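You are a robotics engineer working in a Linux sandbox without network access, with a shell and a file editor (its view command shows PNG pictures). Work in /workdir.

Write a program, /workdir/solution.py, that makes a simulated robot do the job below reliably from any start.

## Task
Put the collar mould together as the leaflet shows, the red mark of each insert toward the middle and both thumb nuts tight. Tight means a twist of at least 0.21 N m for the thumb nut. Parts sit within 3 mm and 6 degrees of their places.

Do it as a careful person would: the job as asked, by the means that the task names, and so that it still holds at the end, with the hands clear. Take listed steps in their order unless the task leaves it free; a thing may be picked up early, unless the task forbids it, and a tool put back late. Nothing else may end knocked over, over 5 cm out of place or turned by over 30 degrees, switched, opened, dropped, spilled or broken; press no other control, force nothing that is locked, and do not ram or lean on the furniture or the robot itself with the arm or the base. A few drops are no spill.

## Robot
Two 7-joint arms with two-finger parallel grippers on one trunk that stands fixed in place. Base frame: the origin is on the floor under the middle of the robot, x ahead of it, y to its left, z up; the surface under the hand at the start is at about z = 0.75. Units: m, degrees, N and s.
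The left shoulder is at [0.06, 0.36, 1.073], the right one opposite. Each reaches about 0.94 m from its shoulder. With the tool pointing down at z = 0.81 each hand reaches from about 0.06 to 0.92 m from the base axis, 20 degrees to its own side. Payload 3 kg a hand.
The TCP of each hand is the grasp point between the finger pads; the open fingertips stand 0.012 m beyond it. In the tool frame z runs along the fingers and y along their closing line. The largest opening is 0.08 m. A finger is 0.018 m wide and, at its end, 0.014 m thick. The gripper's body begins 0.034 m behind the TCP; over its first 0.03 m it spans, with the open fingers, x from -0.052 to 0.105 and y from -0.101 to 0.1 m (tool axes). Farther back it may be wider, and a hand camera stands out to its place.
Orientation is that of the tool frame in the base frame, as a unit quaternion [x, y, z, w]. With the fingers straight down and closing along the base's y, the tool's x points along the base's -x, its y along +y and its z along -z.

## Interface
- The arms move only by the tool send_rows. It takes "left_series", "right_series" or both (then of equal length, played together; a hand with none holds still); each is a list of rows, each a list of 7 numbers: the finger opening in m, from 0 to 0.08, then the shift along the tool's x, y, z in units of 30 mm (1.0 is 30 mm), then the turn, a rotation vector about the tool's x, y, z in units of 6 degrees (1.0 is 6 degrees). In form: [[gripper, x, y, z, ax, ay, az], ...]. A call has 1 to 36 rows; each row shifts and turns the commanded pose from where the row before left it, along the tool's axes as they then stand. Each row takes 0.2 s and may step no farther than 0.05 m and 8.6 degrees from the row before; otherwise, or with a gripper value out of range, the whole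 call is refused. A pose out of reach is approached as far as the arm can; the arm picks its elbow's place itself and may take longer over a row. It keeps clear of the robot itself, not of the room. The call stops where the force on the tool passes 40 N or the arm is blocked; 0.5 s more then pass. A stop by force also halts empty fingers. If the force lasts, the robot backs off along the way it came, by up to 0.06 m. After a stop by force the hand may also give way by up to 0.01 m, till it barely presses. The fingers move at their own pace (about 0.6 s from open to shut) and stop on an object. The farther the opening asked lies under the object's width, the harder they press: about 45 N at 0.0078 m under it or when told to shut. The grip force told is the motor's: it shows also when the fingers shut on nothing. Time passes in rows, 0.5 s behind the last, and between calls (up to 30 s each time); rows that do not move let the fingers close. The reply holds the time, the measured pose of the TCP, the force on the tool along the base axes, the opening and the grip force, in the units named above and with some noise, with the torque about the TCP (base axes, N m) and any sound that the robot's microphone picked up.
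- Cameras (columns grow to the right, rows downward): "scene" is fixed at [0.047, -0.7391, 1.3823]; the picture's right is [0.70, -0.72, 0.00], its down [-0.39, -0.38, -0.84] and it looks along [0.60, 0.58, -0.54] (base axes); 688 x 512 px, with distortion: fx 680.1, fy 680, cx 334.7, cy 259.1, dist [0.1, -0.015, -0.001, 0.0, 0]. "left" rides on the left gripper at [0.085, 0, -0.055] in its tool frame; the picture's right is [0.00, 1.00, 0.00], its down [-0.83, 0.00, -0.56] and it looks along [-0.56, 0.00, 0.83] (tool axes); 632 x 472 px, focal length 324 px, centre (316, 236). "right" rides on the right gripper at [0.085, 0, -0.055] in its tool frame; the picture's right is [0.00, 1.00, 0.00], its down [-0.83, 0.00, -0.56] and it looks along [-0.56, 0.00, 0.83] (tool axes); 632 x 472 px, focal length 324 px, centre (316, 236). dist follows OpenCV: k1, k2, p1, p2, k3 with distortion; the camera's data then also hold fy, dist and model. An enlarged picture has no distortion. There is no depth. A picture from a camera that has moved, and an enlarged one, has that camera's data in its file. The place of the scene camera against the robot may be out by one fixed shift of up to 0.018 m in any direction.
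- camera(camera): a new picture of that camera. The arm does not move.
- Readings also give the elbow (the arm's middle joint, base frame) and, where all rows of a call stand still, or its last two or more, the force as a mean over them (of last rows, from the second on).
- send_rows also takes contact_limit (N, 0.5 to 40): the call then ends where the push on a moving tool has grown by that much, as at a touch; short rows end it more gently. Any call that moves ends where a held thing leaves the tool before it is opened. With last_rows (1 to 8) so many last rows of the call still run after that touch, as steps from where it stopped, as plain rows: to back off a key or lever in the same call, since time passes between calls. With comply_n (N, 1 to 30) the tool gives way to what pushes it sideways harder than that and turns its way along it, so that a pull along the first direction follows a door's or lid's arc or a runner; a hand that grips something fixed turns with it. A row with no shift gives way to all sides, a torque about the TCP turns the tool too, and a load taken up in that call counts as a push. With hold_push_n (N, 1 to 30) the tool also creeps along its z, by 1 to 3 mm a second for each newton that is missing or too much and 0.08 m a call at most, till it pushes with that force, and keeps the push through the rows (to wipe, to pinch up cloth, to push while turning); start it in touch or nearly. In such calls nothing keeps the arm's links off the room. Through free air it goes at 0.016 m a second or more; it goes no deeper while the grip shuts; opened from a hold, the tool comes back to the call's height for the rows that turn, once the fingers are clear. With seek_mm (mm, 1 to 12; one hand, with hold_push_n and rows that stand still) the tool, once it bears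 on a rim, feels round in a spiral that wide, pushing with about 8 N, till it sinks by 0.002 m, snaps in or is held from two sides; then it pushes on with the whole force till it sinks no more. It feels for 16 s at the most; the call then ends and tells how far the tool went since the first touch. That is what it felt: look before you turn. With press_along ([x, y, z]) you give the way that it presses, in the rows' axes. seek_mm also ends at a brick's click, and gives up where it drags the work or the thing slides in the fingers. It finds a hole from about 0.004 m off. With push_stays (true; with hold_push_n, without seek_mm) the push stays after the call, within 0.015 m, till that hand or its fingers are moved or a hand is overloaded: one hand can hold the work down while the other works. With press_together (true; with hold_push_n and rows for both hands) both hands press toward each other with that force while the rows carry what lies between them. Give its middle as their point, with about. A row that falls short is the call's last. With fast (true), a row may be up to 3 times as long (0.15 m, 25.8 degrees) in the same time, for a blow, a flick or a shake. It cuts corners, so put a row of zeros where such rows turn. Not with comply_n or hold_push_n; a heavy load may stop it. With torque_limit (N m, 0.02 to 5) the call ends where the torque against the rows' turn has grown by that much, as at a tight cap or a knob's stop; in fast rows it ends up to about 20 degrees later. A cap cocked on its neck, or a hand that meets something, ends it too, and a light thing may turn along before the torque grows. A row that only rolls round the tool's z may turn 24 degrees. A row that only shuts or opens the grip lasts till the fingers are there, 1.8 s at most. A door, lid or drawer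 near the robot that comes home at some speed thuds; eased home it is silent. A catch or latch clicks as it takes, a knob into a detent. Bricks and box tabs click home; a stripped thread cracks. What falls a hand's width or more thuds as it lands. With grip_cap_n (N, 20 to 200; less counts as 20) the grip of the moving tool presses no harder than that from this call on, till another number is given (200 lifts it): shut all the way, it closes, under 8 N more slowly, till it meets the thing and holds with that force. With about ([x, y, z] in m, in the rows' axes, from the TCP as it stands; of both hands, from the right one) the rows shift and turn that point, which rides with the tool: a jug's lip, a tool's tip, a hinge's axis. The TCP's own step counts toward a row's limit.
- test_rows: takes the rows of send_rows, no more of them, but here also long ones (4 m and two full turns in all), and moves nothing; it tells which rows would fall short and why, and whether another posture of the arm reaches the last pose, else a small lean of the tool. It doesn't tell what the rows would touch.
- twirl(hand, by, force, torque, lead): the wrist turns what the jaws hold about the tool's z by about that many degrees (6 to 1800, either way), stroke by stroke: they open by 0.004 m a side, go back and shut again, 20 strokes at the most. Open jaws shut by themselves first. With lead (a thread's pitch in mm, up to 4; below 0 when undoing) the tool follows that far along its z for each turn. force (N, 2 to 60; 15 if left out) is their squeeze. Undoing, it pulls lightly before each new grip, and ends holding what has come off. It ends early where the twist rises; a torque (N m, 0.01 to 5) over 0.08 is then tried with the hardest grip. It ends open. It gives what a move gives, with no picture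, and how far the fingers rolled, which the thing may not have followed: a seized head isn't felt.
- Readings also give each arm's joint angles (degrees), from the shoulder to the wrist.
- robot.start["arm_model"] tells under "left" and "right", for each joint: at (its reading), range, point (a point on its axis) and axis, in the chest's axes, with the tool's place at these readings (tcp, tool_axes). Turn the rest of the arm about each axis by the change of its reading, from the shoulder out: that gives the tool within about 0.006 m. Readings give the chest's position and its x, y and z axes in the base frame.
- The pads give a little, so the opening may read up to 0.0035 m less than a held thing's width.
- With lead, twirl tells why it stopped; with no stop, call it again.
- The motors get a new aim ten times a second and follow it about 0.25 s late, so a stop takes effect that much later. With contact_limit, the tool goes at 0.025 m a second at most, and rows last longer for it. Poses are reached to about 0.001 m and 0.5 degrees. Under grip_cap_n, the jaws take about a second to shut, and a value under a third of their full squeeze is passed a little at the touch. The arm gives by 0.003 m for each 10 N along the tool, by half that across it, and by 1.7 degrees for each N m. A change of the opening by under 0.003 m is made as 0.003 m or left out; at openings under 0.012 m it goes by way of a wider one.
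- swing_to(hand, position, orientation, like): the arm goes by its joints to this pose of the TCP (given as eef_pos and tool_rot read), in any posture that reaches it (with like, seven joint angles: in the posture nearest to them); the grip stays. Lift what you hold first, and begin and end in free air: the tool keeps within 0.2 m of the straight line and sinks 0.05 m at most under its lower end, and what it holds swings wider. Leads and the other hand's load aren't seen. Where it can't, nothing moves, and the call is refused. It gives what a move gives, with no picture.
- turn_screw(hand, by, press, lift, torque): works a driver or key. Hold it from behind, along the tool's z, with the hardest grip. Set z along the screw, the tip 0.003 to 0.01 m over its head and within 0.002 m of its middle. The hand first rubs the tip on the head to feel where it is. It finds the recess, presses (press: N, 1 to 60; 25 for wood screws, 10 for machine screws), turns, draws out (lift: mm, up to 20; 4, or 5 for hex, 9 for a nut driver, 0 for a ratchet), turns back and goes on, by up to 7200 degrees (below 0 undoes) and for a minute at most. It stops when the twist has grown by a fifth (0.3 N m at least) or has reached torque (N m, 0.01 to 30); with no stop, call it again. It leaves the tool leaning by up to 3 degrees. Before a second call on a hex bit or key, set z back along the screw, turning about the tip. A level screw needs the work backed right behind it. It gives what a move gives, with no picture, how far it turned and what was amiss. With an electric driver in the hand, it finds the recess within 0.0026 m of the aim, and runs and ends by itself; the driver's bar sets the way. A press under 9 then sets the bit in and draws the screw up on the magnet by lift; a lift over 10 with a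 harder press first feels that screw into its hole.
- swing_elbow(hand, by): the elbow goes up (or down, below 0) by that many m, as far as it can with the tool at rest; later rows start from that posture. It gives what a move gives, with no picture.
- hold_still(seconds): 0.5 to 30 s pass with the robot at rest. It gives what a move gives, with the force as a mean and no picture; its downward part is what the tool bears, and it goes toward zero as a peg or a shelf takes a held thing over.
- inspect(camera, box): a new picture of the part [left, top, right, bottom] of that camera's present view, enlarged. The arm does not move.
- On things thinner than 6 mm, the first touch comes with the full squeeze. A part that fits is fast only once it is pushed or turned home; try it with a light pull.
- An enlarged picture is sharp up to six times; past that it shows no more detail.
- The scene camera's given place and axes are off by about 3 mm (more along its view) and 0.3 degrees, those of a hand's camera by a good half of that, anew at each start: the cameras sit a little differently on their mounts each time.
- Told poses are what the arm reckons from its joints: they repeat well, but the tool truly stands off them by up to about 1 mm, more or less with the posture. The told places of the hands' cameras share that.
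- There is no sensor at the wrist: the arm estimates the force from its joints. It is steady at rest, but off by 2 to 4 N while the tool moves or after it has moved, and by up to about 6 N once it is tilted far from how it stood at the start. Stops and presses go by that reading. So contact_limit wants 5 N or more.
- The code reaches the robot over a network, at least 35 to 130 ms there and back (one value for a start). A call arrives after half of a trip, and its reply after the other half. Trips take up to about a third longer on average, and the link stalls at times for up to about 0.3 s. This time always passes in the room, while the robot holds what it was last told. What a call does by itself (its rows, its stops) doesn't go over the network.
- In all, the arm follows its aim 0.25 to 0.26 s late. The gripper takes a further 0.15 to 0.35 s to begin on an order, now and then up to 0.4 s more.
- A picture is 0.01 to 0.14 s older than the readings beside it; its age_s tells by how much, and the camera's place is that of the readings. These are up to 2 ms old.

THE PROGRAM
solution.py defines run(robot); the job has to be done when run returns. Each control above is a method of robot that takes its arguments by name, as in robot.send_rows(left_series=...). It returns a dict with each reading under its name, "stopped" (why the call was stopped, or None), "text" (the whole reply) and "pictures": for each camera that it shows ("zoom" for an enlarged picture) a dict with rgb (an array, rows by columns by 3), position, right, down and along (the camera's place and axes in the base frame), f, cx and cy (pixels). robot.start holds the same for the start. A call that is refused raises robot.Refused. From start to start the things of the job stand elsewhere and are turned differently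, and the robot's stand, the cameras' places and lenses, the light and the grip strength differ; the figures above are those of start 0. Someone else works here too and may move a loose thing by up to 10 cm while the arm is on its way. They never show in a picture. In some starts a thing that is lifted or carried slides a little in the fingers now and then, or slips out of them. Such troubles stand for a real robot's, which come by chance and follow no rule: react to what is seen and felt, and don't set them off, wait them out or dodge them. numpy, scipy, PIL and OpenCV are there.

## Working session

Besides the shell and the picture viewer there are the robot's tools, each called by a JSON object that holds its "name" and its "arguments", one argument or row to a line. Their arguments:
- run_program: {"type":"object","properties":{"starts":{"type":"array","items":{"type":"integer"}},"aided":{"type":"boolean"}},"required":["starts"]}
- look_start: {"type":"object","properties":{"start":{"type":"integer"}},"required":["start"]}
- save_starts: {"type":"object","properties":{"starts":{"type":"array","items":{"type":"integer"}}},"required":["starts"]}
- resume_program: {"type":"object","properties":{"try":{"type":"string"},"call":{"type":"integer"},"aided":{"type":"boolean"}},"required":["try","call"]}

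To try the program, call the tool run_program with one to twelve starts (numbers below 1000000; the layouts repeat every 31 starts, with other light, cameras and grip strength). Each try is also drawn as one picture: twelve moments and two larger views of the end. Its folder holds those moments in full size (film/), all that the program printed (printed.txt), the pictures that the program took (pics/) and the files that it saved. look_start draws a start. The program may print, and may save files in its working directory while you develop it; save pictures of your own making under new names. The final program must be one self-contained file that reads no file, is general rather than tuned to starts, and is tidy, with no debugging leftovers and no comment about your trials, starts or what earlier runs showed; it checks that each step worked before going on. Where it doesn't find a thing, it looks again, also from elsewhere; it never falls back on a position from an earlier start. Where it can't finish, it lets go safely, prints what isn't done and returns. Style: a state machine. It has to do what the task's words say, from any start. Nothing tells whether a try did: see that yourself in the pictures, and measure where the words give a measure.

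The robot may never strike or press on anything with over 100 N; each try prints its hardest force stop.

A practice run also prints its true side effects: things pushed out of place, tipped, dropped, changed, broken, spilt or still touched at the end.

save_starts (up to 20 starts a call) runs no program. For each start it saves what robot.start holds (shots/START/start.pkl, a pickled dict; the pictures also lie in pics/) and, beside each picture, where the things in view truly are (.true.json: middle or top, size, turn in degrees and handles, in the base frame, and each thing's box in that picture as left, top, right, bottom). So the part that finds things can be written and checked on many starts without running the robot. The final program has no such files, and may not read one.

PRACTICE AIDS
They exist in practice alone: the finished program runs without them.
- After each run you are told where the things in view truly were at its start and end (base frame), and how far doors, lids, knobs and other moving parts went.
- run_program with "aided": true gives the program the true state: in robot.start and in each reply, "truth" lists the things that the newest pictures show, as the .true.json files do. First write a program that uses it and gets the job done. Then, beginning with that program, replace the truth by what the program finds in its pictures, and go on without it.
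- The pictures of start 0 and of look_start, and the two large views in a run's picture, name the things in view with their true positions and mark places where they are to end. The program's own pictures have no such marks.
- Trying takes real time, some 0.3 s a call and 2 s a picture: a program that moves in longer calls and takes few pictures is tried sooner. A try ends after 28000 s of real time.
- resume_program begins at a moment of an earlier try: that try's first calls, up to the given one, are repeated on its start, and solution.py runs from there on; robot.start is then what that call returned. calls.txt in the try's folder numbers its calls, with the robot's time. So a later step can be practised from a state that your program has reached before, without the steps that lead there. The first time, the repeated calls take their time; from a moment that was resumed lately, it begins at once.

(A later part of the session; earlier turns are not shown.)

```bash
cd /workdir && cat src/j_job.py
```

```text
# ---------------------------------------------------------------- the job

STROKE = 260.0          # of the wrist, when it turns a nut
THREAD = 1.5            # pitch of the studs
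NUT_DOWN = 54.0         # height of a nut's foot on the cover plate
TWIST = 0.27            # N m that a nut has to bear without turning


class Job:
    """The state machine. Each state is a method that returns the next one."""

    def __init__(self, robot):
        self.robot = robot
        self.hands = {side: Hand(robot, side) for side in SHOULDERS}
        self.seats = leaflet_steps()
        self.tight = []
        self.things, self.shunned = [], []
        self.room = self.base_goal = None
        self.leg = self.hold = None
        self.setbacks = self.tries = self.carries = 0

    def run(self):
        state = self.survey
        while state:
            try:
                state = state()
            except (Trouble, self.robot.Refused) as trouble:
                print(f"{state.__name__}: {trouble}")
                self.setbacks += 1
                state = self.recover if self.setbacks <= 10 else self.finish

    # what is known

    @property
    def base(self):
        return of_kind(self.things, BASE)[0]

    @property
    def hand(self):
        return self.hands[self.leg.side]

    def open_seats(self):
        return [seat for seat in self.seats if not seat.filled]

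    def others(self, *left_out):
        return [thing for thing in self.things if thing not in left_out]

    def planner(self):
        return Planner(self.things, self.room, self.shunned)

    def mould_shape(self, without=None):
        shape = Shape().add(BASE.shape, np.eye(4))
        for seat in self.seats:
            if seat.filled and seat is not without:
                shape.add(seat.kind.shape, seat.offset)
        return shape

    def park(self, hand):
        side = np.sign(SHOULDERS[hand.side][1])
        rest = tool_at([390, side * 370, 400])
        if np.linalg.norm(hand.pose[:3, 3] - rest[:3, 3]) > 20:
            hand.travel(rest, Relief(self.things))

    def take_turn(self, side):
        for hand in self.hands.values():
            if hand.side != side:
                self.park(hand)

    def sight(self, views, thing, hiding=()):
        """Finds a thing in close pictures, notes where it is and returns its pose as this hand sees it."""
        pose = locate(views, thing, [*self.others(thing, *(other for other, _ in hiding)),
                                     *(Thing(other.kind, pose, other.shape) for other, pose in hiding)])
        if pose is None:
            raise Trouble(f"the {thing.kind.name} is not where it was")
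        if thing.kind is INSERT:
            pose, plain = toward_mark(views, pose)
            if plain < 0.1:
                raise Trouble("the red mark of the insert cannot be made out")
        thing.pose = at(*(pose - thing.pose)[:2, 3]) @ thing.pose @ at(yaw=wrap(yaw_of(pose) - yaw_of(thing.pose)))
        return pose

    # states

    def survey(self):
        """Looks at the whole table, from more and more places until all that is needed is found."""
        views = {side: [] for side in self.hands}
        wanted = {kind: sum(seat.kind is kind for seat in self.open_seats()) if kind.hold else 1 for kind in KINDS}
        wanted[BASE], earlier = 1, self.things
        x = min(self.base.place[0] - 40, 720) if earlier else 500
        rounds = ((0, 160, -160, 0), (0, 330, -340, 0), (30, 40, -430, 0), (-60, 380, -40, 0), (0, 200, -200, 60))
        for number, (ahead, *sideways, yaw) in enumerate(rounds):
            for (side, hand), y in zip(self.hands.items(), sideways):
                hand.grip = 80.0
                pitch = -20 if not self.things and not number else -8
                hand.travel(tool_at([max(x + ahead, 430), y, 325], -yaw * np.sign(y), pitch), Relief(self.things))
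                views[side].append(hand.look())
                if self.room is None:
                    start = Hand(self.robot, side)
                    hand.mount = find_mount([View(self.robot.start["pictures"][side], start.pose, start.opening),
                                             *views[side]])
                    for view in views[side] if hand.mount is not None else ():
                        view.remount(hand.mount)
            search = Search(sum(views.values(), []))
            for kind in KINDS if number else KINDS[:1]:
                shape = self.mould_shape() if kind is BASE else kind.shape
                search.find(kind, wanted[kind], shape, [thing.pose for thing in of_kind(earlier, kind)])
            missing = [kind.name for kind in KINDS if len(of_kind(search.things, kind)) < wanted[kind]]
            if BASE.name in missing:
                x = 500 + 70 * number
                continue
            x = min(search.things[0].place[0] - 40, 720)
            if number:
                self.things = search.things
                if not missing:
                    break
        if missing:
            print("not found:", ", ".join(missing))
        if BASE.name in missing:
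            return self.finish
        points = [apply(thing.pose, rim_of(thing.kind))[:, :2] for thing in self.things if thing.kind is not LEAFLET]
        points = np.vstack(points + ([] if self.room is None else [self.room]))
        self.room, self.base_goal = np.array([points.min(0), points.max(0)]), None
        return self.choose

    def choose(self):
        """Settles on the next carry, in the leaflet's order."""
        if any(seat.kind is NUT and seat.filled and seat not in self.tight for seat in self.seats):
            return self.screw
        seats, planner = self.open_seats(), self.planner()
        if not seats:
            return self.verify
        if self.carries > 45 or any(not of_kind(self.things, kind) for kind in (seats[0].kind,)):
            return self.finish
        if self.base_goal is None:
            runner_free = any(seat.kind is PLATE for seat in seats)
            self.base_goal = planner.best_base_pose(seats) if runner_free else self.base.pose
        miss = inverse(self.base.pose) @ self.base_goal
        legs = []
        if np.linalg.norm(miss[:3, 3]) > 10 or abs(yaw_of(miss)) > 6:
            legs = planner.toward_base_pose(self.base_goal, seats)
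        if not legs:
            self.base_goal = self.base.pose
            legs = planner.toward_seat(seats[0])
        if not legs:
            raise Trouble(f"no hand can bring the {seats[0].kind.name} to its place")
        self.leg, self.tries = legs[0], 0
        self.carries += 1
        self.take_turn(self.leg.side)
        ends = self.leg.grasp, self.leg.goal @ inverse(self.leg.thing.pose) @ self.leg.grasp
        for count, end in enumerate(ends, 1):
            if not self.hand.reaches([at(z=lift) @ tool for tool in ends[:count] for lift in (50, 0, 50)]):
                self.shunned.append((self.leg.side, end))
                return self.choose
        return self.approach

    def approach(self):
        """Brings the open hand above the thing and looks where exactly it is."""
        hand, thing = self.hand, self.leg.thing
        hand.grip = opening_for(thing.kind)
        hand.travel(at(z=45 + 60 * max(0, -self.leg.grasp[2, 0])) @ self.leg.grasp, Relief(self.things))
        before = thing.pose
        views = hand.look_closely(apply(before, UP * thing.kind.top * 0.7), min(thing.kind.width + 16, 60))
        pose = self.sight(views, thing)
        if span(pose[:3, 3], before[:3, 3]) > 8 or abs(wrap(yaw_of(pose) - yaw_of(before))) > 10:
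            return self.choose
        self.leg.grasp = at(z=pose[2, 3] - before[2, 3]) @ thing.pose @ inverse(before) @ self.leg.grasp
        return self.grasp

    def grasp(self):
        hand, kind, tool = self.hand, self.leg.thing.kind, self.leg.grasp
        hand.move(at(z=hand.pose[2, 3] - tool[2, 3]) @ tool, at(z=kind.top + 18 - kind.hold) @ tool, step=20)
        try:
            hand.move(tool, step=5, contact_limit=9)
        except Trouble:
            self.shunned.append((hand.side, tool))
            raise
        hand.set_grip(0.0)
        if not -4 < hand.opening - kind.width < (8 if kind is INSERT else 2.5):
            raise Trouble(f"the fingers did not take the {kind.name}")
        self.hold = inverse(tool) @ self.leg.thing.pose
        return self.slide if kind is BASE else self.carry

    def slide(self):
        """Slides the base over the table by its runner block."""
        way = self.planner().sweep(self.leg.goal[None])[0]
        self.hand.move(*(pose @ inverse(self.base.pose) @ self.hand.pose for pose in way[1:]), step=8, angle=2.5)
        self.base.pose, self.base_goal = self.leg.goal, None
        return self.release

    def carry(self):
        """Takes the part to a point above its goal."""
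        kind, tool = self.leg.thing.kind, self.leg.goal @ inverse(self.hold)
        if kind is PLATE and self.leg.seat:
            tool = at(*-65 * tool[:3, 1] * np.sign(tool[:3, 1] @ (tool[:3, 3] - SHOULDERS[self.leg.side]))) @ tool
        load = apply(self.hold, np.vstack([rim_of(kind), rim_of(kind) / 3]))
        self.hand.travel(tool, Relief(self.others(self.leg.thing)), load)
        return self.aim

    def aim(self):
        """Measures how the part sits in the fingers and where its place is."""
        hand, leg, kind = self.hand, self.leg, self.leg.thing.kind
        held = hand.pose @ self.hold
        low = leg.seat.entry if leg.seat else held[2, 3]
        top = apply(held, UP * kind.top)
        views = hand.look_closely((top + [*leg.goal[:2, 3], low]) / 2, 0.4 * (top[2] - low) + min(kind.width, 44) / 2 + 8)
        if hand.opening < kind.width - 4.5:
            raise Trouble(f"the {kind.name} has slipped from the fingers")
        hold = locate_held(views, kind, self.hold)
        if hold is None:
            raise Trouble(f"the {kind.name} cannot be made out in the fingers")
        self.hold = hold
        if leg.seat:
            inside = inverse(self.base.pose) @ leg.goal
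            held = Thing(kind, hand.pose @ hold, kind.shape)
            mould = self.sight(views[:1], self.base, [(leg.thing, held.pose)])
            if leg.seat.host:
                host = leg.seat.host
                pose = mould @ host.offset
                shape = among(host.kind.shape, pose, [held, Thing(BASE, mould, self.mould_shape(host))])
                mould = fit(views, shape, pose, (1, 1, 0.2, 0, 0, 0.3), 1.5)[0] @ inverse(host.offset)
            leg.goal = self.base.pose @ inside
            self.target = at(*(mould @ inside)[:3, 3], yaw_of(mould @ inside))
        else:
            self.target = leg.goal
        return self.lower

    def lower(self):
        """Lets the part down until it rests, feeling for the hole if it stops above it."""
        hand, leg, kind = self.hand, self.leg, self.leg.thing.kind
        tool = self.target @ inverse(self.hold)
        entry = leg.seat.entry - leg.seat.offset[2, 3] if leg.seat else 0
        hand.move(at(z=max(hand.pose[2, 3] - tool[2, 3], entry + 10)) @ tool, step=20)
        hand.move(at(z=entry + 5) @ tool, step=12)
        hand.send(hand.rows([at(z=-4) @ tool], 4), contact_limit=8)
        for attempt in range(4):
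            if (hand.pose @ self.hold)[2, 3] - self.target[2, 3] < 2.2:
                return self.release
            if attempt == 3 or not leg.seat:
                break
            before = hand.pose[2, 3]
            hand.send([hand.row()] * 5, hold_push_n=10, seek_mm=3, press_along=list(-hand.pose[2, :3]))
            if hand.pose[2, 3] > before - 1:
                break
        self.tries += 1
        if self.tries > 3 or not leg.seat:
            raise Trouble(f"the {kind.name} does not go down")
        return self.carry

    def release(self):
        hand, kind = self.hand, self.leg.thing.kind
        hand.set_grip(opening_for(kind))
        self.hold = None
        hand.move(at(z=15) @ hand.pose, at(z=45) @ hand.pose, step=15)
        self.leg.thing.pose = self.leg.goal
        return self.check if self.leg.seat else self.note

    def note(self):
        """Looks where the thing has come to stand on the table."""
        thing = self.leg.thing
        self.sight([self.hand.look()], thing)
        return self.choose

    def seated(self, views, seat, nominal):
        """A part's pose in the base's frame, measured near a seat, or None if it does not show there."""
        self.base.shape = self.mould_shape(seat)
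        part = Thing(seat.kind, self.base.pose @ nominal, seat.kind.shape)
        mould = self.sight(views[:1], self.base, [(part, part.pose)])
        shape = among(seat.kind.shape, mould @ nominal, [Thing(BASE, mould, self.base.shape)])
        pose, share = fit(views, shape, mould @ nominal, (1, 1, 3, 2, 2, 3 if seat.kind.period else 0), 3)
        self.base.shape = self.mould_shape()
        if seat.kind is INSERT:
            pose = toward_mark(views, pose)[0]
        return inverse(mould) @ pose if share > 0.7 * seat.kind.doubt + 0.05 else None

    def check(self):
        """Looks whether the part sits in its place."""
        thing, seat = self.leg.thing, self.leg.seat
        views = self.hand.look_closely(apply(thing.pose, UP * thing.kind.top), min(thing.kind.width, 44) / 2 + 18)
        self.things.remove(thing)
        pose = self.seated(views, seat, seat.offset)
        if pose is None:
            raise Trouble(f"the {thing.kind.name} does not show in its place")
        miss = inverse(seat.offset) @ pose
        if np.linalg.norm(miss[:3, 3]) > 2.5 or tilt_of(miss) > 5 or abs(yaw_of(miss)) > 5:
            thing.pose = self.base.pose @ pose
            self.things.append(thing)
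            return self.choose
        seat.filled = True
        self.base.shape = self.mould_shape()
        print(f"{thing.kind.name} in place")
        return self.choose

    def screw(self):
        """Runs a nut down its stud, stroke by stroke, and makes sure that it bears the twist."""
        seat = next(seat for seat in self.seats if seat.kind is NUT and seat.filled and seat not in self.tight)
        place = (self.base.pose @ seat.offset)[:3, 3]
        side = min(self.hands, key=lambda side: strain(side, tool_at(place, wrist_middle(side, place)))
                   + 0.3 * (side != self.leg.side))
        hand, yaw = self.hands[side], wrist_middle(side, place) + STROKE / 2
        self.take_turn(side)
        hand.grip = opening = NUT.width + 7
        hand.travel(tool_at(place + UP * (NUT.hold + 35), yaw), Relief(self.things))
        place = (self.sight([hand.look()], self.base) @ seat.offset)[:3, 3]
        height, lowest = place[2] + NUT.hold, place[2] - seat.offset[2, 3] + NUT_DOWN + NUT.hold - 1
        hand.move(tool_at([*place[:2], height + 16], yaw), step=15)
        hand.move(tool_at([*place[:2], height], yaw), step=5, contact_limit=9)
        hand.set_grip(0.0)
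        if abs(hand.opening - NUT.width) > 3:
            raise Trouble("the fingers did not take the nut")

        def regrip():
            hand.grip = opening
            rows = [hand.row()] + hand.roll(hand.wound(hand.pose) - yaw)
            hand.grip = 0.0
            hand.send(rows + [hand.row()])

        stopped = seat.offset[2, 3] < NUT_DOWN + 1 or hand.send(hand.roll(STROKE), hold_push_n=4, torque_limit=0.35)
        borne = False
        for _ in range(16):
            regrip()
            if stopped:
                hand.send(hand.roll(90))
                regrip()
                stopped = hand.read(self.robot.twirl(hand=side, by=40, force=45, torque=TWIST))
                borne, stopped = "torque asked for" in (stopped or ""), None
                if borne:
                    break
            else:
                sink = np.clip(hand.pose[2, 3] - lowest, 0, THREAD * STROKE / 360)
                stopped = hand.send([hand.row((0, 0, sink))] + hand.roll(STROKE), torque_limit=0.35)
        hand.set_grip(opening + 6)
        hand.move(at(z=15) @ hand.pose, at(z=45) @ hand.pose, step=15)
        down = at(*seat.offset[:2, 3], NUT_DOWN)
        pose = self.seated(hand.look_closely(apply(self.base.pose @ down, UP * NUT.top), 33), seat, down)
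        if pose is None or pose[2, 3] > NUT_DOWN + 2 or not borne:
            raise Trouble("the nut is not tight")
        seat.offset = down
        self.base.shape = self.mould_shape()
        self.tight.append(seat)
        print("thumb nut tight")
        return self.choose

    def verify(self):
        return self.finish

    def recover(self):
        """Frees the hands, so that the table can be looked at anew."""
        for hand in self.hands.values():
            if hand.grip == 0:
                if self.hold is not None and hand.opening > self.leg.thing.kind.width - 4.5 and self.leg.thing.kind is not BASE:
                    self.leg.goal, self.leg.seat = self.leg.thing.pose, None
                    load = apply(self.hold, rim_of(self.leg.thing.kind))
                    hand.travel(self.leg.grasp, Relief(self.others(self.leg.thing)), load)
                    hand.send(hand.rows([at(z=-3) @ self.leg.grasp], 4), contact_limit=8)
                hand.set_grip(min(hand.opening + 14, 80))
        self.hold = None
        return self.survey

    def finish(self):
        """Takes the hands out of the way and tells what is not done."""
        for hand in self.hands.values():
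            self.park(hand)
        left = [seat.kind.name for seat in self.open_seats()]
        left += ["tightening a nut"] * (2 - len(self.tight))
        print("not done: " + ", ".join(left) if left else "the mould is together and both nuts are tight")
        return None


def run(robot):
    Job(robot).run()
```

```bash
cd /workdir && cat src/g_plan.py src/f_room.py
```

```text
# ---------------------------------------------------------------- planning

@dataclass
class Leg:
    """One carry: a hand takes a thing at one tool pose and brings it to a goal."""
    cost: float
    side: str
    grasp: np.ndarray
    goal: np.ndarray
    thing: Thing = None
    seat: Seat = None


def opening_for(kind):
    return kind.width + {PLATE: 19, INSERT: 16}.get(kind, 12)


def relay_cost(kind):
    return {CORE_PIN: 14, PLATE: 9, GUIDE_PIN: 5}.get(kind, 3.5)


@lru_cache(None)
def grasps(kind):
    """Tool poses in the thing's frame, by yaw and by pitch, and what each one costs."""
    yaws = np.arange(0, 360, {PLATE: 180, BASE: 90}.get(kind, 15))
    pitches = PITCHES[:5] if kind in (PLATE, BASE) else PITCHES
    tools = []
    for yaw, pitch in itertools.product(yaws, pitches):
        short = heading(yaw) * np.sign(pitch) * kind.width / 4 * (abs(pitch) > 35)
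        raised = min(abs(pitch) / 8, 3) if kind in (PLATE, BASE) else 0
        tools.append(tool_at(UP * (kind.hold - 2 + raised) - short, yaw, pitch) @ at(z=-2))
    skew = np.abs(wrap(yaws, 60)) / 8 * (kind is INSERT)
    return np.reshape(tools, (len(yaws), len(pitches), 4, 4)), skew[:, None] + np.abs(pitches) / 16


@lru_cache(None)
def rim_of(kind):
    """Points on the outline that a thing covers on the table."""
    outline = kind.face if kind.period else ring(kind.width / 2, sides=8)
    return Shape().loop(rectangle(426, 195) + [0, 97] if kind is LEAFLET else outline, 0, 16).points


class Planner:
    """Chooses hands, grasps and places among the things as they are known now."""

    def __init__(self, things, room, shunned=()):
        self.things, self.room, self.shunned = things, room, shunned
        self.base = of_kind(things, BASE)[0]

    def without(self, thing):
        return Relief([other for other in self.things if other is not thing])

    def grasp_costs(self, side, kind, pose, relief, seated=False):
        """What it costs this hand to stand at each grasp of a thing at that pose."""
        tools, costs = grasps(kind)
        tools = pose @ tools
        costs = costs + strain(side, tools)
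        if seated and kind is INSERT:
            costs[np.arange(len(costs)) % 12 > 0] = np.inf
        for tool in (tool for hand, tool in self.shunned if hand == side):
            near = np.linalg.norm(tools[..., :3, 3] - tool[:3, 3], axis=-1) < 20
            costs += 6 * near * (np.linalg.norm(tools[..., :3, :3] - tool[:3, :3], axis=(-1, -2)) < 0.42)
        reached = np.isfinite(costs)
        costs[reached] += relief.crowding(tools[reached], opening_for(kind))
        return costs

    def legs(self, kind, start, goal, relief, seated):
        """All single carries from a pose to a goal. Only an insert's mark fixes the goal's yaw."""
        legs = []
        for side in SHOULDERS:
            here = self.grasp_costs(side, kind, start, relief)
            if not np.isfinite(here).any():
                continue
            there = self.grasp_costs(side, kind, goal, relief, seated)
            count = len(here)
            for shift in (0,) if kind in (INSERT, BASE) else range(count):
                turned = goal @ at(yaw=shift * 360 / count)
                costs = here + np.roll(there, -shift, 0) + abs(wrap(yaw_of(turned) - yaw_of(start))) / 400
                best = np.unravel_index(costs.argmin(), costs.shape)
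                if np.isfinite(costs[best]):
                    legs.append(Leg(costs[best], side, start @ grasps(kind)[0][best], turned))
        return sorted(legs, key=lambda leg: leg.cost)

    def spots(self, thing, relief, toward, avoid):
        """Free places on the table for a thing, those on its way first."""
        (near, right), (far, left) = self.room
        places = np.array([(x, y, 0.0) for x in np.arange(near, far, 15) for y in np.arange(right, left, 20)])
        places = places[np.argsort(np.linalg.norm(places - thing.place, axis=1) + 1.2 * np.linalg.norm(places - toward, axis=1))]
        yaws = {INSERT: range(0, 360, 45), PLATE: range(0, 180, 30)}.get(thing.kind, (0,))
        poses = []
        for yaw in yaws:
            points = places[:, None] + apply(at(yaw=yaw), np.vstack([rim_of(thing.kind), rim_of(thing.kind) / 3]))
            free = (relief.height(points, 8).max(1) == 0) & (points[..., :2] >= self.room[0]).all((1, 2))
            free &= (points[..., :2] <= self.room[1]).all((1, 2))
            if avoid is not None:
                free &= avoid.height(points, 8).max(1) == 0
            poses += [(index, yaw) for index in np.flatnonzero(free)]
        return [at(*places[index], yaw) for index, yaw in sorted(poses)]

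    def relay(self, thing, target, future, avoid=None):
        """Carries to a free place from which one more carry takes the thing to its target."""
        relief, legs = self.without(thing), []
        if not any(np.isfinite(self.grasp_costs(side, thing.kind, thing.pose, relief)).any() for side in SHOULDERS):
            return legs
        for spot in self.spots(thing, relief, target[:3, 3], avoid):
            onward = self.legs(thing.kind, spot, target, future, True)[:1]
            for leg in self.legs(thing.kind, thing.pose, spot, relief, False)[:1] if onward else ():
                leg.cost += onward[0].cost + relay_cost(thing.kind) + len(legs) / 60
                legs.append(leg)
            if len(legs) >= 60:
                break
        return legs

    def toward_seat(self, seat):
        """The carries that bring a part to this seat or nearer to it, the best first."""
        target, legs = self.base.pose @ seat.offset, []
        for thing in of_kind(self.things, seat.kind):
            relief = self.without(thing)
            direct = self.legs(thing.kind, thing.pose, target, relief, True)
            for leg in direct:
                leg.seat = seat
            easy = direct and direct[0].cost < 4
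            for leg in direct + ([] if easy else self.relay(thing, target, relief)):
                leg.thing = thing
                legs.append(leg)
        return sorted(legs, key=lambda leg: leg.cost)

    def sweep(self, goals):
        """The poses that the base passes on its way to each of these goals."""
        shifts = goals[:, :3, 3] - self.base.place
        turns = [wrap(yaw_of(goal) - yaw_of(self.base.pose)) for goal in goals]
        return np.array([[at(*(share * shift)) @ self.base.pose @ at(yaw=share * angle)
                          for share in np.linspace(0, 1, 7)] for shift, angle in zip(shifts, turns)])

    def blocking(self, goals):
        """The other things and, for each goal of the base, which of them are in its way."""
        others = [thing for thing in self.things if thing is not self.base]
        ways = np.linalg.inv(self.sweep(goals))
        blocked = np.zeros((len(goals), len(others)), bool)
        for column, thing in enumerate(others):
            points = apply(thing.pose, rim_of(thing.kind))
            local = ways[..., :2, :3] @ points.T + ways[..., :2, 3:]
            gaps = (np.abs(local) - [[120], [48]]).max(-2).min(-1)
            blocked[:, column] = gaps.min(1) < np.minimum(11, gaps[:, 0] - 1)
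        return others, blocked

    def filling(self, kind, seats, goals):
        """What it costs to fill these seats of one kind, for each pose of the base."""
        tools, costs = (table[:, :5] for table in grasps(kind))
        alone, parts = Relief([self.base]), of_kind(self.things, kind)
        picks = np.array([[self.grasp_costs(side, kind, part.pose, self.without(part)) for side in SHOULDERS] for part in parts])
        table = np.zeros((len(seats), len(parts), len(goals)))
        for row, seat in enumerate(seats):
            crowding = alone.crowding((self.base.pose @ seat.offset @ tools).reshape(-1, 4, 4), opening_for(kind))
            own = costs + crowding.reshape(costs.shape)
            if kind is INSERT:
                own[np.arange(len(own)) % 12 > 0] = np.inf
            places = np.stack([own + strain(side, goals[:, None, None] @ (seat.offset @ tools)) for side in SHOULDERS], 1)
            for column, pick in enumerate(picks):
                paired = pick[..., :5] + (places if kind is INSERT else places.min(2, keepdims=True))
                relayed = min(pick.min(), 20) + places.min((1, 2, 3)) + relay_cost(kind)
                table[row, column] = np.minimum(np.minimum(paired.min((1, 2, 3)), relayed), 60)
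            if kind is NUT:
                table[row] += np.minimum(2 * places[..., 0].min((1, 2)), 60)
        orders = itertools.permutations(range(len(parts)), len(seats))
        return np.min([table[np.arange(len(seats)), list(order)].sum(0) for order in orders], 0)

    def best_base_pose(self, seats):
        """Where the base should stand so that the hands can fill these seats."""
        moves = [(shift, angle) for shift in grid(210, 15) for angle in range(-60, 61, 15)]
        goals = np.array([at(*shift) @ self.base.pose @ at(yaw=angle) for shift, angle in moves])
        costs = np.array([np.linalg.norm(shift) / 80 + abs(angle) / 20 + 2 * (shift.any() or angle != 0) + (angle != 0)
                          for shift, angle in moves])
        corners = goals[:, :2, :3] @ lifted(BASE.face, 0).T + goals[:, :2, 3:]
        keep = ((corners >= self.room[0, :, None] - 3) & (corners <= self.room[1, :, None] + 3)).all((1, 2))
        goals, costs = goals[keep], costs[keep]
        others, blocked = self.blocking(goals)
        fees = [np.inf if thing.kind in (BLOCK, LEAFLET, PLATE, CORE_PIN) else relay_cost(thing.kind) for thing in others]
        costs += np.where(blocked, fees, 0).sum(1)
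        goals, costs = goals[np.isfinite(costs)], costs[np.isfinite(costs)]
        for kind in {seat.kind for seat in seats}:
            costs += self.filling(kind, [seat for seat in seats if seat.kind is kind], goals)
        for leaflet, seat in itertools.product(of_kind(self.things, LEAFLET), seats):
            x, y, _ = apply(inverse(leaflet.pose), (goals @ seat.offset)[:, :3, 3]).T
            gap = np.hypot(np.maximum(np.abs(x) - 213, 0), np.maximum(-y, 0))
            costs += np.where(gap < 54, 30, np.maximum(70 - gap, 0) / 40)
        return goals[costs.argmin()]

    def toward_base_pose(self, goal, seats):
        """The carries that clear the base's way to a goal or, once that is clear, slide it there."""
        others, blocked = self.blocking(goal[None])
        if blocked.any():
            thing = others[blocked[0].argmax()]
            way = [Thing(BASE, pose, self.base.shape) for pose in self.sweep(goal[None])[0]]
            future = Relief([other for other in others if other is not thing] + way[-1:])
            targets = [goal @ seat.offset for seat in seats if seat.kind is thing.kind]
            legs = [leg for target in targets for leg in self.relay(thing, target, future, Relief(way))]
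        else:
            thing, legs = self.base, self.legs(BASE, self.base.pose, goal, self.without(self.base), False)
        for leg in legs:
            leg.thing = thing
        return sorted(legs, key=lambda leg: leg.cost)


# ---------------------------------------------------------------- reach and clearance

SHOULDERS = {"left": np.array([60.0, 360.0, 323.0]), "right": np.array([60.0, -360.0, 323.0])}
FINGERTIP = 12.0
PITCHES = np.array([0, 10, -10, 20, -20, 29, -29, 37, -37, -44])


def tool_at(position, yaw=0.0, pitch=0.0):
    """A tool pose with the fingers down; a pitch above 0 points them away from the camera's side."""
    return frame(position, turn(UP * yaw) @ turn([0, -pitch, 0]) @ np.diag([-1.0, 1.0, -1.0]))


def wrist_middle(side, positions):
    """The tool's yaw at these positions when the last joint is in the middle of its range."""
    out = positions - SHOULDERS[side]
    return np.degrees(np.arctan2(out[..., 1], out[..., 0])) + (-45 if side == "left" else 45)


def strain(side, tools):
    """How near each tool pose is to the arm's limits: 0 at ease, infinite beyond them."""
    positions, axes = tools[..., :3, 3], tools[..., :3, 2]
    cost = 0.0
    for lift in (0, 50):
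        out = positions + UP * lift - 207 * axes - SHOULDERS[side]
        along = (out * axes).sum(-1)
        stretch = np.hypot(np.sqrt((out * out).sum(-1) - along ** 2) - 88, along)
        cost += np.where((stretch > 711) | (stretch < 275), np.inf, (np.maximum(np.abs(stretch - 500) - 170, 0) / 32) ** 2)
    yaws = np.degrees(np.arctan2(-tools[..., 0, 1], tools[..., 1, 1]))
    twist = np.abs(wrap(yaws - wrist_middle(side, positions)))
    return cost + np.where(twist > 155, np.inf, np.maximum(twist - 115, 0) / 30 + twist / 1000)


@lru_cache(None)
def hand_outline(opening):
    """Points on the fingers and points on the gripper's body, in the tool's frame."""
    rows = ((0, FINGERTIP), (7, FINGERTIP), (14, FINGERTIP), (14, 0), (21, -14), (28, -26))
    tips = [(x, side * (opening / 2 + y), z) for x in (-9, 0, 9) for side in (-1, 1) for y, z in rows]
    body = [(x * share, y, z) for x, z in ((24, -35), (32, -70), (32, -102)) for share in (-1, 0, 1)
            for y in np.linspace(-102, 102, 13)]
    camera = [(x, y, z) for x, z in ((45, -65), (62, -50), (78, -34), (95, -38), (106, -55)) for y in (-18, 0, 18)]
    wrist = [(x, y, z) for x, y in ring(52, sides=12) for z in (-120, -180, -250)]
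    return np.array(tips), np.array(body + camera + wrist, float)


class Relief:
    """The height of the things on the table, cell by cell, widened by several margins."""

    def __init__(self, things):
        height = np.zeros(CELLS.shape[:2], np.float32)
        for thing in things:
            for corners, planes in thing.shape.solids:
                cells = np.round((apply(thing.pose, corners)[:, 1::-1] - CORNER[::-1]) / CELL).astype(np.int32)
                under = cv2.fillConvexPoly(np.zeros(height.shape, np.uint8), cv2.convexHull(cells), 1) > 0
                roofs = planes @ inverse(thing.pose)
                roofs = roofs[roofs[:, 2] > 0.1]
                tops = (-(CELLS[under] @ roofs[:, :3].T + roofs[:, 3]) / roofs[:, 2]).min(1)
                height[under] = np.maximum(height[under], tops)
        self.maps = {cells: cv2.dilate(height, cv2.getStructuringElement(cv2.MORPH_ELLIPSE, (2 * cells + 1,) * 2))
                     for cells in (1, 3, 8)}

    def height(self, points, margin):
        cells = np.clip(np.round((points[..., :2] - CORNER) / CELL).astype(int), 0, np.array(CELLS.shape[:2]) - 1)
        return self.maps[margin][cells[..., 0], cells[..., 1]]

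    def lift(self, tools, points, margin):
        """How far each tool pose has to rise for these points of the tool to be clear."""
        points = np.einsum("nij,kj->nki", tools[:, :3, :3], points) + tools[:, None, :3, 3]
        return (self.height(points, margin) - points[..., 2]).max(1)

    def crowding(self, tools, opening):
        """How near the open hand comes to things at each pose: 0 if clear, infinite if it touches."""
        tips, body = hand_outline(round(opening))
        touches = (self.lift(tools, tips, 1) > 0.5) | (self.lift(tools, body, 3) > -1)
        return np.where(touches, np.inf, 0.5 * (self.lift(tools, tips, 3) > 0.5) + (self.lift(tools, body, 8) > -6))

    def headroom(self, tools, opening, load):
        """How far each tool pose has to rise for the hand and the points of its load to travel freely."""
        tips, body = hand_outline(round(opening))
        return np.maximum(self.lift(tools, np.vstack([tips, load]), 8), self.lift(tools, body, 3)) + 12
```

```bash
cd /workdir && cat src/h_hand.py dev/z_dev.py
```

```text
# ---------------------------------------------------------------- the hands

class Trouble(Exception):
    """A step did not go as it should."""


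class Hand:
    def __init__(self, robot, side):
        self.robot, self.side = robot, side
        self.mount = None
        self.grip = 80.0
        self.read(robot.start)

    def read(self, reply):
        position, quaternion = reply[f"{self.side}_eef_pos"], reply[f"{self.side}_tool_rot"]
        self.pose = frame(np.array(position) * 1000 - TABLE_ORIGIN, Rotation.from_quat(quaternion).as_matrix())
        self.opening = reply[f"{self.side}_opening"] * 1000
        self.elbow = np.array(reply[f"{self.side}_elbow"]) * 1000 - TABLE_ORIGIN
        return reply["stopped"]

    def wound(self, pose):
        """A tool pose's yaw, counted within the range of the wrist."""
        middle = wrist_middle(self.side, pose[:3, 3])
        return middle + wrap(yaw_of(pose) - middle)

    def between(self, start, end, step=45.0, angle=8.3):
        """Tool poses on the straight way from one pose to another."""
        yaws = np.array([self.wound(start), self.wound(end)])
        lean = turn(-UP * yaws[0]) @ start[:3, :3]
        change = turn_vector(lean.T @ turn(-UP * yaws[1]) @ end[:3, :3])
        shift = end[:3, 3] - start[:3, 3]
        count = int(max(np.linalg.norm(shift) / step, (np.ptp(yaws) + np.linalg.norm(change)) / angle)) + 1
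        return [frame(start[:3, 3] + share * shift,
                      turn(UP * (yaws[0] + share * (yaws[1] - yaws[0]))) @ lean @ turn(share * change))
                for share in np.arange(1, count + 1) / count]

    def row(self, shift=(0, 0, 0), rotation=(0, 0, 0)):
        return [float(value) for value in (self.grip / 1000, *np.divide(shift, 30), *np.divide(rotation, 6))]

    def rows(self, poses, step=45.0, angle=8.3):
        rows, last = [], self.pose
        for pose in poses:
            for point in self.between(last, pose, step, angle):
                change, last = inverse(last) @ point, point
                rows.append(self.row(change[:3, 3], turn_vector(change[:3, :3])))
        return rows

    def send(self, rows, **options):
        """Plays rows and tells why they were stopped, if they were."""
        for first in range(0, len(rows), 36):
            stopped = self.read(self.robot.send_rows(**{f"{self.side}_series": rows[first:first + 36]}, **options))
            if stopped:
                return stopped
        return None

    def move(self, *poses, step=45.0, angle=8.3, **options):
        """Goes through these poses, which are expected to be free."""
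        stopped = self.send(self.rows(poses, step, angle), **options)
        miss = inverse(self.pose) @ poses[-1]
        if stopped or np.linalg.norm(miss[:3, 3]) > 6 or np.linalg.norm(turn_vector(miss[:3, :3])) > 4:
            raise Trouble(f"the {self.side} hand did not get through: {stopped or 'it fell short'}")

    def reaches(self, poses):
        reply = self.robot.test_rows(**{f"{self.side}_series": self.rows(poses, 300, 60)})
        return f"{self.side} hand would fall short" not in reply

        self.grip = opening
        return self.send([self.row()])

    def roll(self, angle):
        """Rows that turn the tool about its own axis; above 0 they tighten a thread."""
        count = int(abs(angle) / 23.9) + 1
        return [self.row(rotation=(0, 0, angle / count))] * count

    def raise_elbow(self):
        """Brings the elbow back above the arm when it has swung to the side."""
        out = unit((self.pose[:3, 3] - SHOULDERS[self.side])[:2])
        x, y, _ = self.elbow - SHOULDERS[self.side]
        if abs(out[0] * y - out[1] * x) > 110:
            self.read(self.robot.swing_elbow(hand=self.side, by=0.2))

    def route(self, goal, relief, load):
        """The lowest way over the things on the table to a pose above the goal."""
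        options = []
        for limit in max(self.pose[0, 3], goal[0, 3]) - np.array([0, 50, 100, 150, 220, 300]):
            corners = [self.pose, *(at(x=min(0, limit - pose[0, 3])) @ pose for pose in (self.pose, goal)), goal]
            legs = [self.between(a, b, 15, 6) for a, b in zip(corners, corners[1:])]
            way = np.array([self.pose] + sum(legs, []))
            needed = way[:, 2, 3] + relief.headroom(way, self.opening if len(load) else self.grip, load)
            corners = [at(z=max(0, needed.max() - pose[2, 3])) @ pose for pose in corners]
            way[:, 2, 3] = np.maximum(way[:, 2, 3], needed.max())
            cost = 3 * needed.max() + 15 * len(way) + 2000 * np.isinf(strain(self.side, way)).mean()
            corners += [at(z=max(0, needed[-1] - goal[2, 3])) @ goal]
            options.append((cost, corners))
        return min(options, key=lambda option: option[0])[1]

    def travel(self, goal, relief, load=np.zeros((0, 3))):
        """Rises, crosses the table and comes down to the goal, or to where it is still clear above it."""
        raised, *corners, end = self.route(goal, relief, load)
        if raised[2, 3] > self.pose[2, 3] + 2:
            self.move(raised, step=25)
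        kept = [pose for pose, after in zip(corners, corners[1:]) if min(span(pose[:3, 3], after[:3, 3]),
                                                                         span(pose[:3, 3], raised[:3, 3])) > 1]
        self.move(*kept, corners[-1])
        if end[2, 3] < corners[-1][2, 3] - 2:
            self.move(end, step=25)
        self.raise_elbow()

    def look(self):
        self.read(self.robot.hold_still(seconds=0.5))
        reply = self.robot.camera(camera=self.side)
        return View(reply["pictures"][self.side], self.pose, self.opening, self.mount)

    def look_closely(self, point, radius):
        """A whole picture and an enlarged one of the surroundings of a point."""
        view = self.look()
        half = np.clip(radius / view.pixel_size(point), 40, 200) * view.size / view.size[1]
        middle = np.clip(view.project(point), half, view.size - half)
        reply = self.robot.inspect(camera=self.side, box=[int(value) for value in (*middle - half, *middle + half)])
        return [view, View(reply["pictures"]["zoom"], self.pose, self.opening, view.mount)]


# ---- development instrumentation
import pickle, traceback
_SH = []; _LOG = open('log.txt', 'w'); _T = {'t': 0, 'state': '', 'truth': []}
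def _log(*a): print(*a, file=_LOG, flush=True)
np.set_printoptions(precision=1, suppress=True, linewidth=200)
def _p(P): return '(%.1f %.1f %.1f y%.1f t%.1f)' % (*P[:3, 3], yaw_of(P), min(tilt_of(P), 180 - tilt_of(P))) if P is not None else 'None'
_print = print
def print(*a, **k):
    _print(*a, **k)
    if 'file' not in k: _print('PRINT', *a, file=_LOG, flush=True)
class _Spy:
    def __init__(s, r): s.r = r; s.start = r.start; s.Refused = r.Refused; s.n = 0
    def __getattr__(s, name):
        def call(**k):
            r = getattr(s.r, name)(**k); s.n += 1; _T['t'] = r.get('time', _T['t']); _T['n'] = s.n
            if r.get('truth'): _T['truth'] = r['truth']
            side = k.get('hand') or k.get('camera') or ('left' if 'left_series' in k else 'right' if 'right_series' in k else s.side); s.side = side
            opt = {a: b for a, b in k.items() if not a.endswith('series') and a not in ('hand', 'camera', 'box', 'press_along')}
            ex = {a: r[a] for a in r if not a.startswith(('left_', 'right_', 'chest')) and a not in ('stopped', 'text', 'time', 'truth', 'pictures')}
            if name in ('camera', 'inspect'): return r
            if name == 'test_rows':
                if ex: _log('  #%d test' % s.n, ex)
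                return r
            P = frame(np.array(r[side + '_eef_pos']) * 1000 - TABLE_ORIGIN, Rotation.from_quat(r[side + '_tool_rot']).as_matrix())
            _log('  #%d %.1f %s %s%d %s %s o%.1f F%s T%.2f el%s' % (s.n, r['time'], side[0], name[:5], len(k.get(side + '_series', [])), opt or '', _p(P), r[side + '_opening'] * 1000, np.round(r[side + '_ft_force']).astype(int), r[side + '_torque'][2], np.round(np.array(r[side + '_elbow']) * 1000 - TABLE_ORIGIN).astype(int)), r['stopped'] or '', ex or '')
            return r
        return call
_vinit = View.__init__
def _vi(self, picture, tool, opening, mount=None):
    _vinit(self, picture, tool, opening, mount); self.idx = len(_SH)
    _SH.append((_T['state'], {k: picture[k] for k in ('rgb', 'position', 'right', 'down', 'along', 'f', 'cx', 'cy')}, tool, opening, mount, _T['truth']))
View.__init__ = _vi
_fit = fit
def fit(views, shape, pose, *a, **k):
    r = _fit(views, shape, pose, *a, **k)
    if _T['state'] != 'survey':
        _log('    fit v%s n%d' % ([v.idx for v in views], len(shape.points)), _p(r[0]), 'moved', r[0][:3, 3] - pose[:3, 3], 'share %.2f' % r[1])
    return r
_mark = toward_mark
def toward_mark(views, pose):
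    r = _mark(views, pose)
    if _T['state'] != 'survey': _log('    mark %.0f plain %.2f' % (yaw_of(r[0]), r[1]))
    return r
def _wrap(name):
    f = getattr(Job, name)
    def g(self):
        _T['state'] = name; _log('%s t=%.0f call %s' % (name.upper(), _T['t'], _T.get('n')))
        r = f(self)
        if name == 'survey':
            _log('  things', [t.kind.name[:4] + _p(t.pose) for t in self.things]); _log('  mounts', [h.mount[:3, 3] if h.mount is not None else None for h in self.hands.values()])
        if name == 'choose' and r == self.approach:
            l = self.leg; _log('  leg', l.thing.kind.name, l.side, 'cost %.1f' % l.cost, 'grasp', _p(l.grasp), 'goal', _p(l.goal), 'seat' if l.seat else 'table')
        if name == 'aim': _log('  hold', self.hold[:3, 3], 'axis', np.degrees(self.hold[:2, 2]), 'target', _p(self.target), 'tool', _p(self.target @ inverse(self.hold)))
        return r
    g.__name__ = name; setattr(Job, name, g)
for _n in 'survey choose approach grasp slide carry aim lower release note check screw verify recover finish right tip'.split():
    if hasattr(Job, _n): _wrap(_n)
_run = run
def run(robot):
    try: _run(_Spy(robot))
    except Exception: _print(traceback.format_exc()[-900:]); _log(traceback.format_exc())
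    finally: pickle.dump(_SH, open('sh.pkl', 'wb')); _print('t=%.0f' % _T['t'])
```

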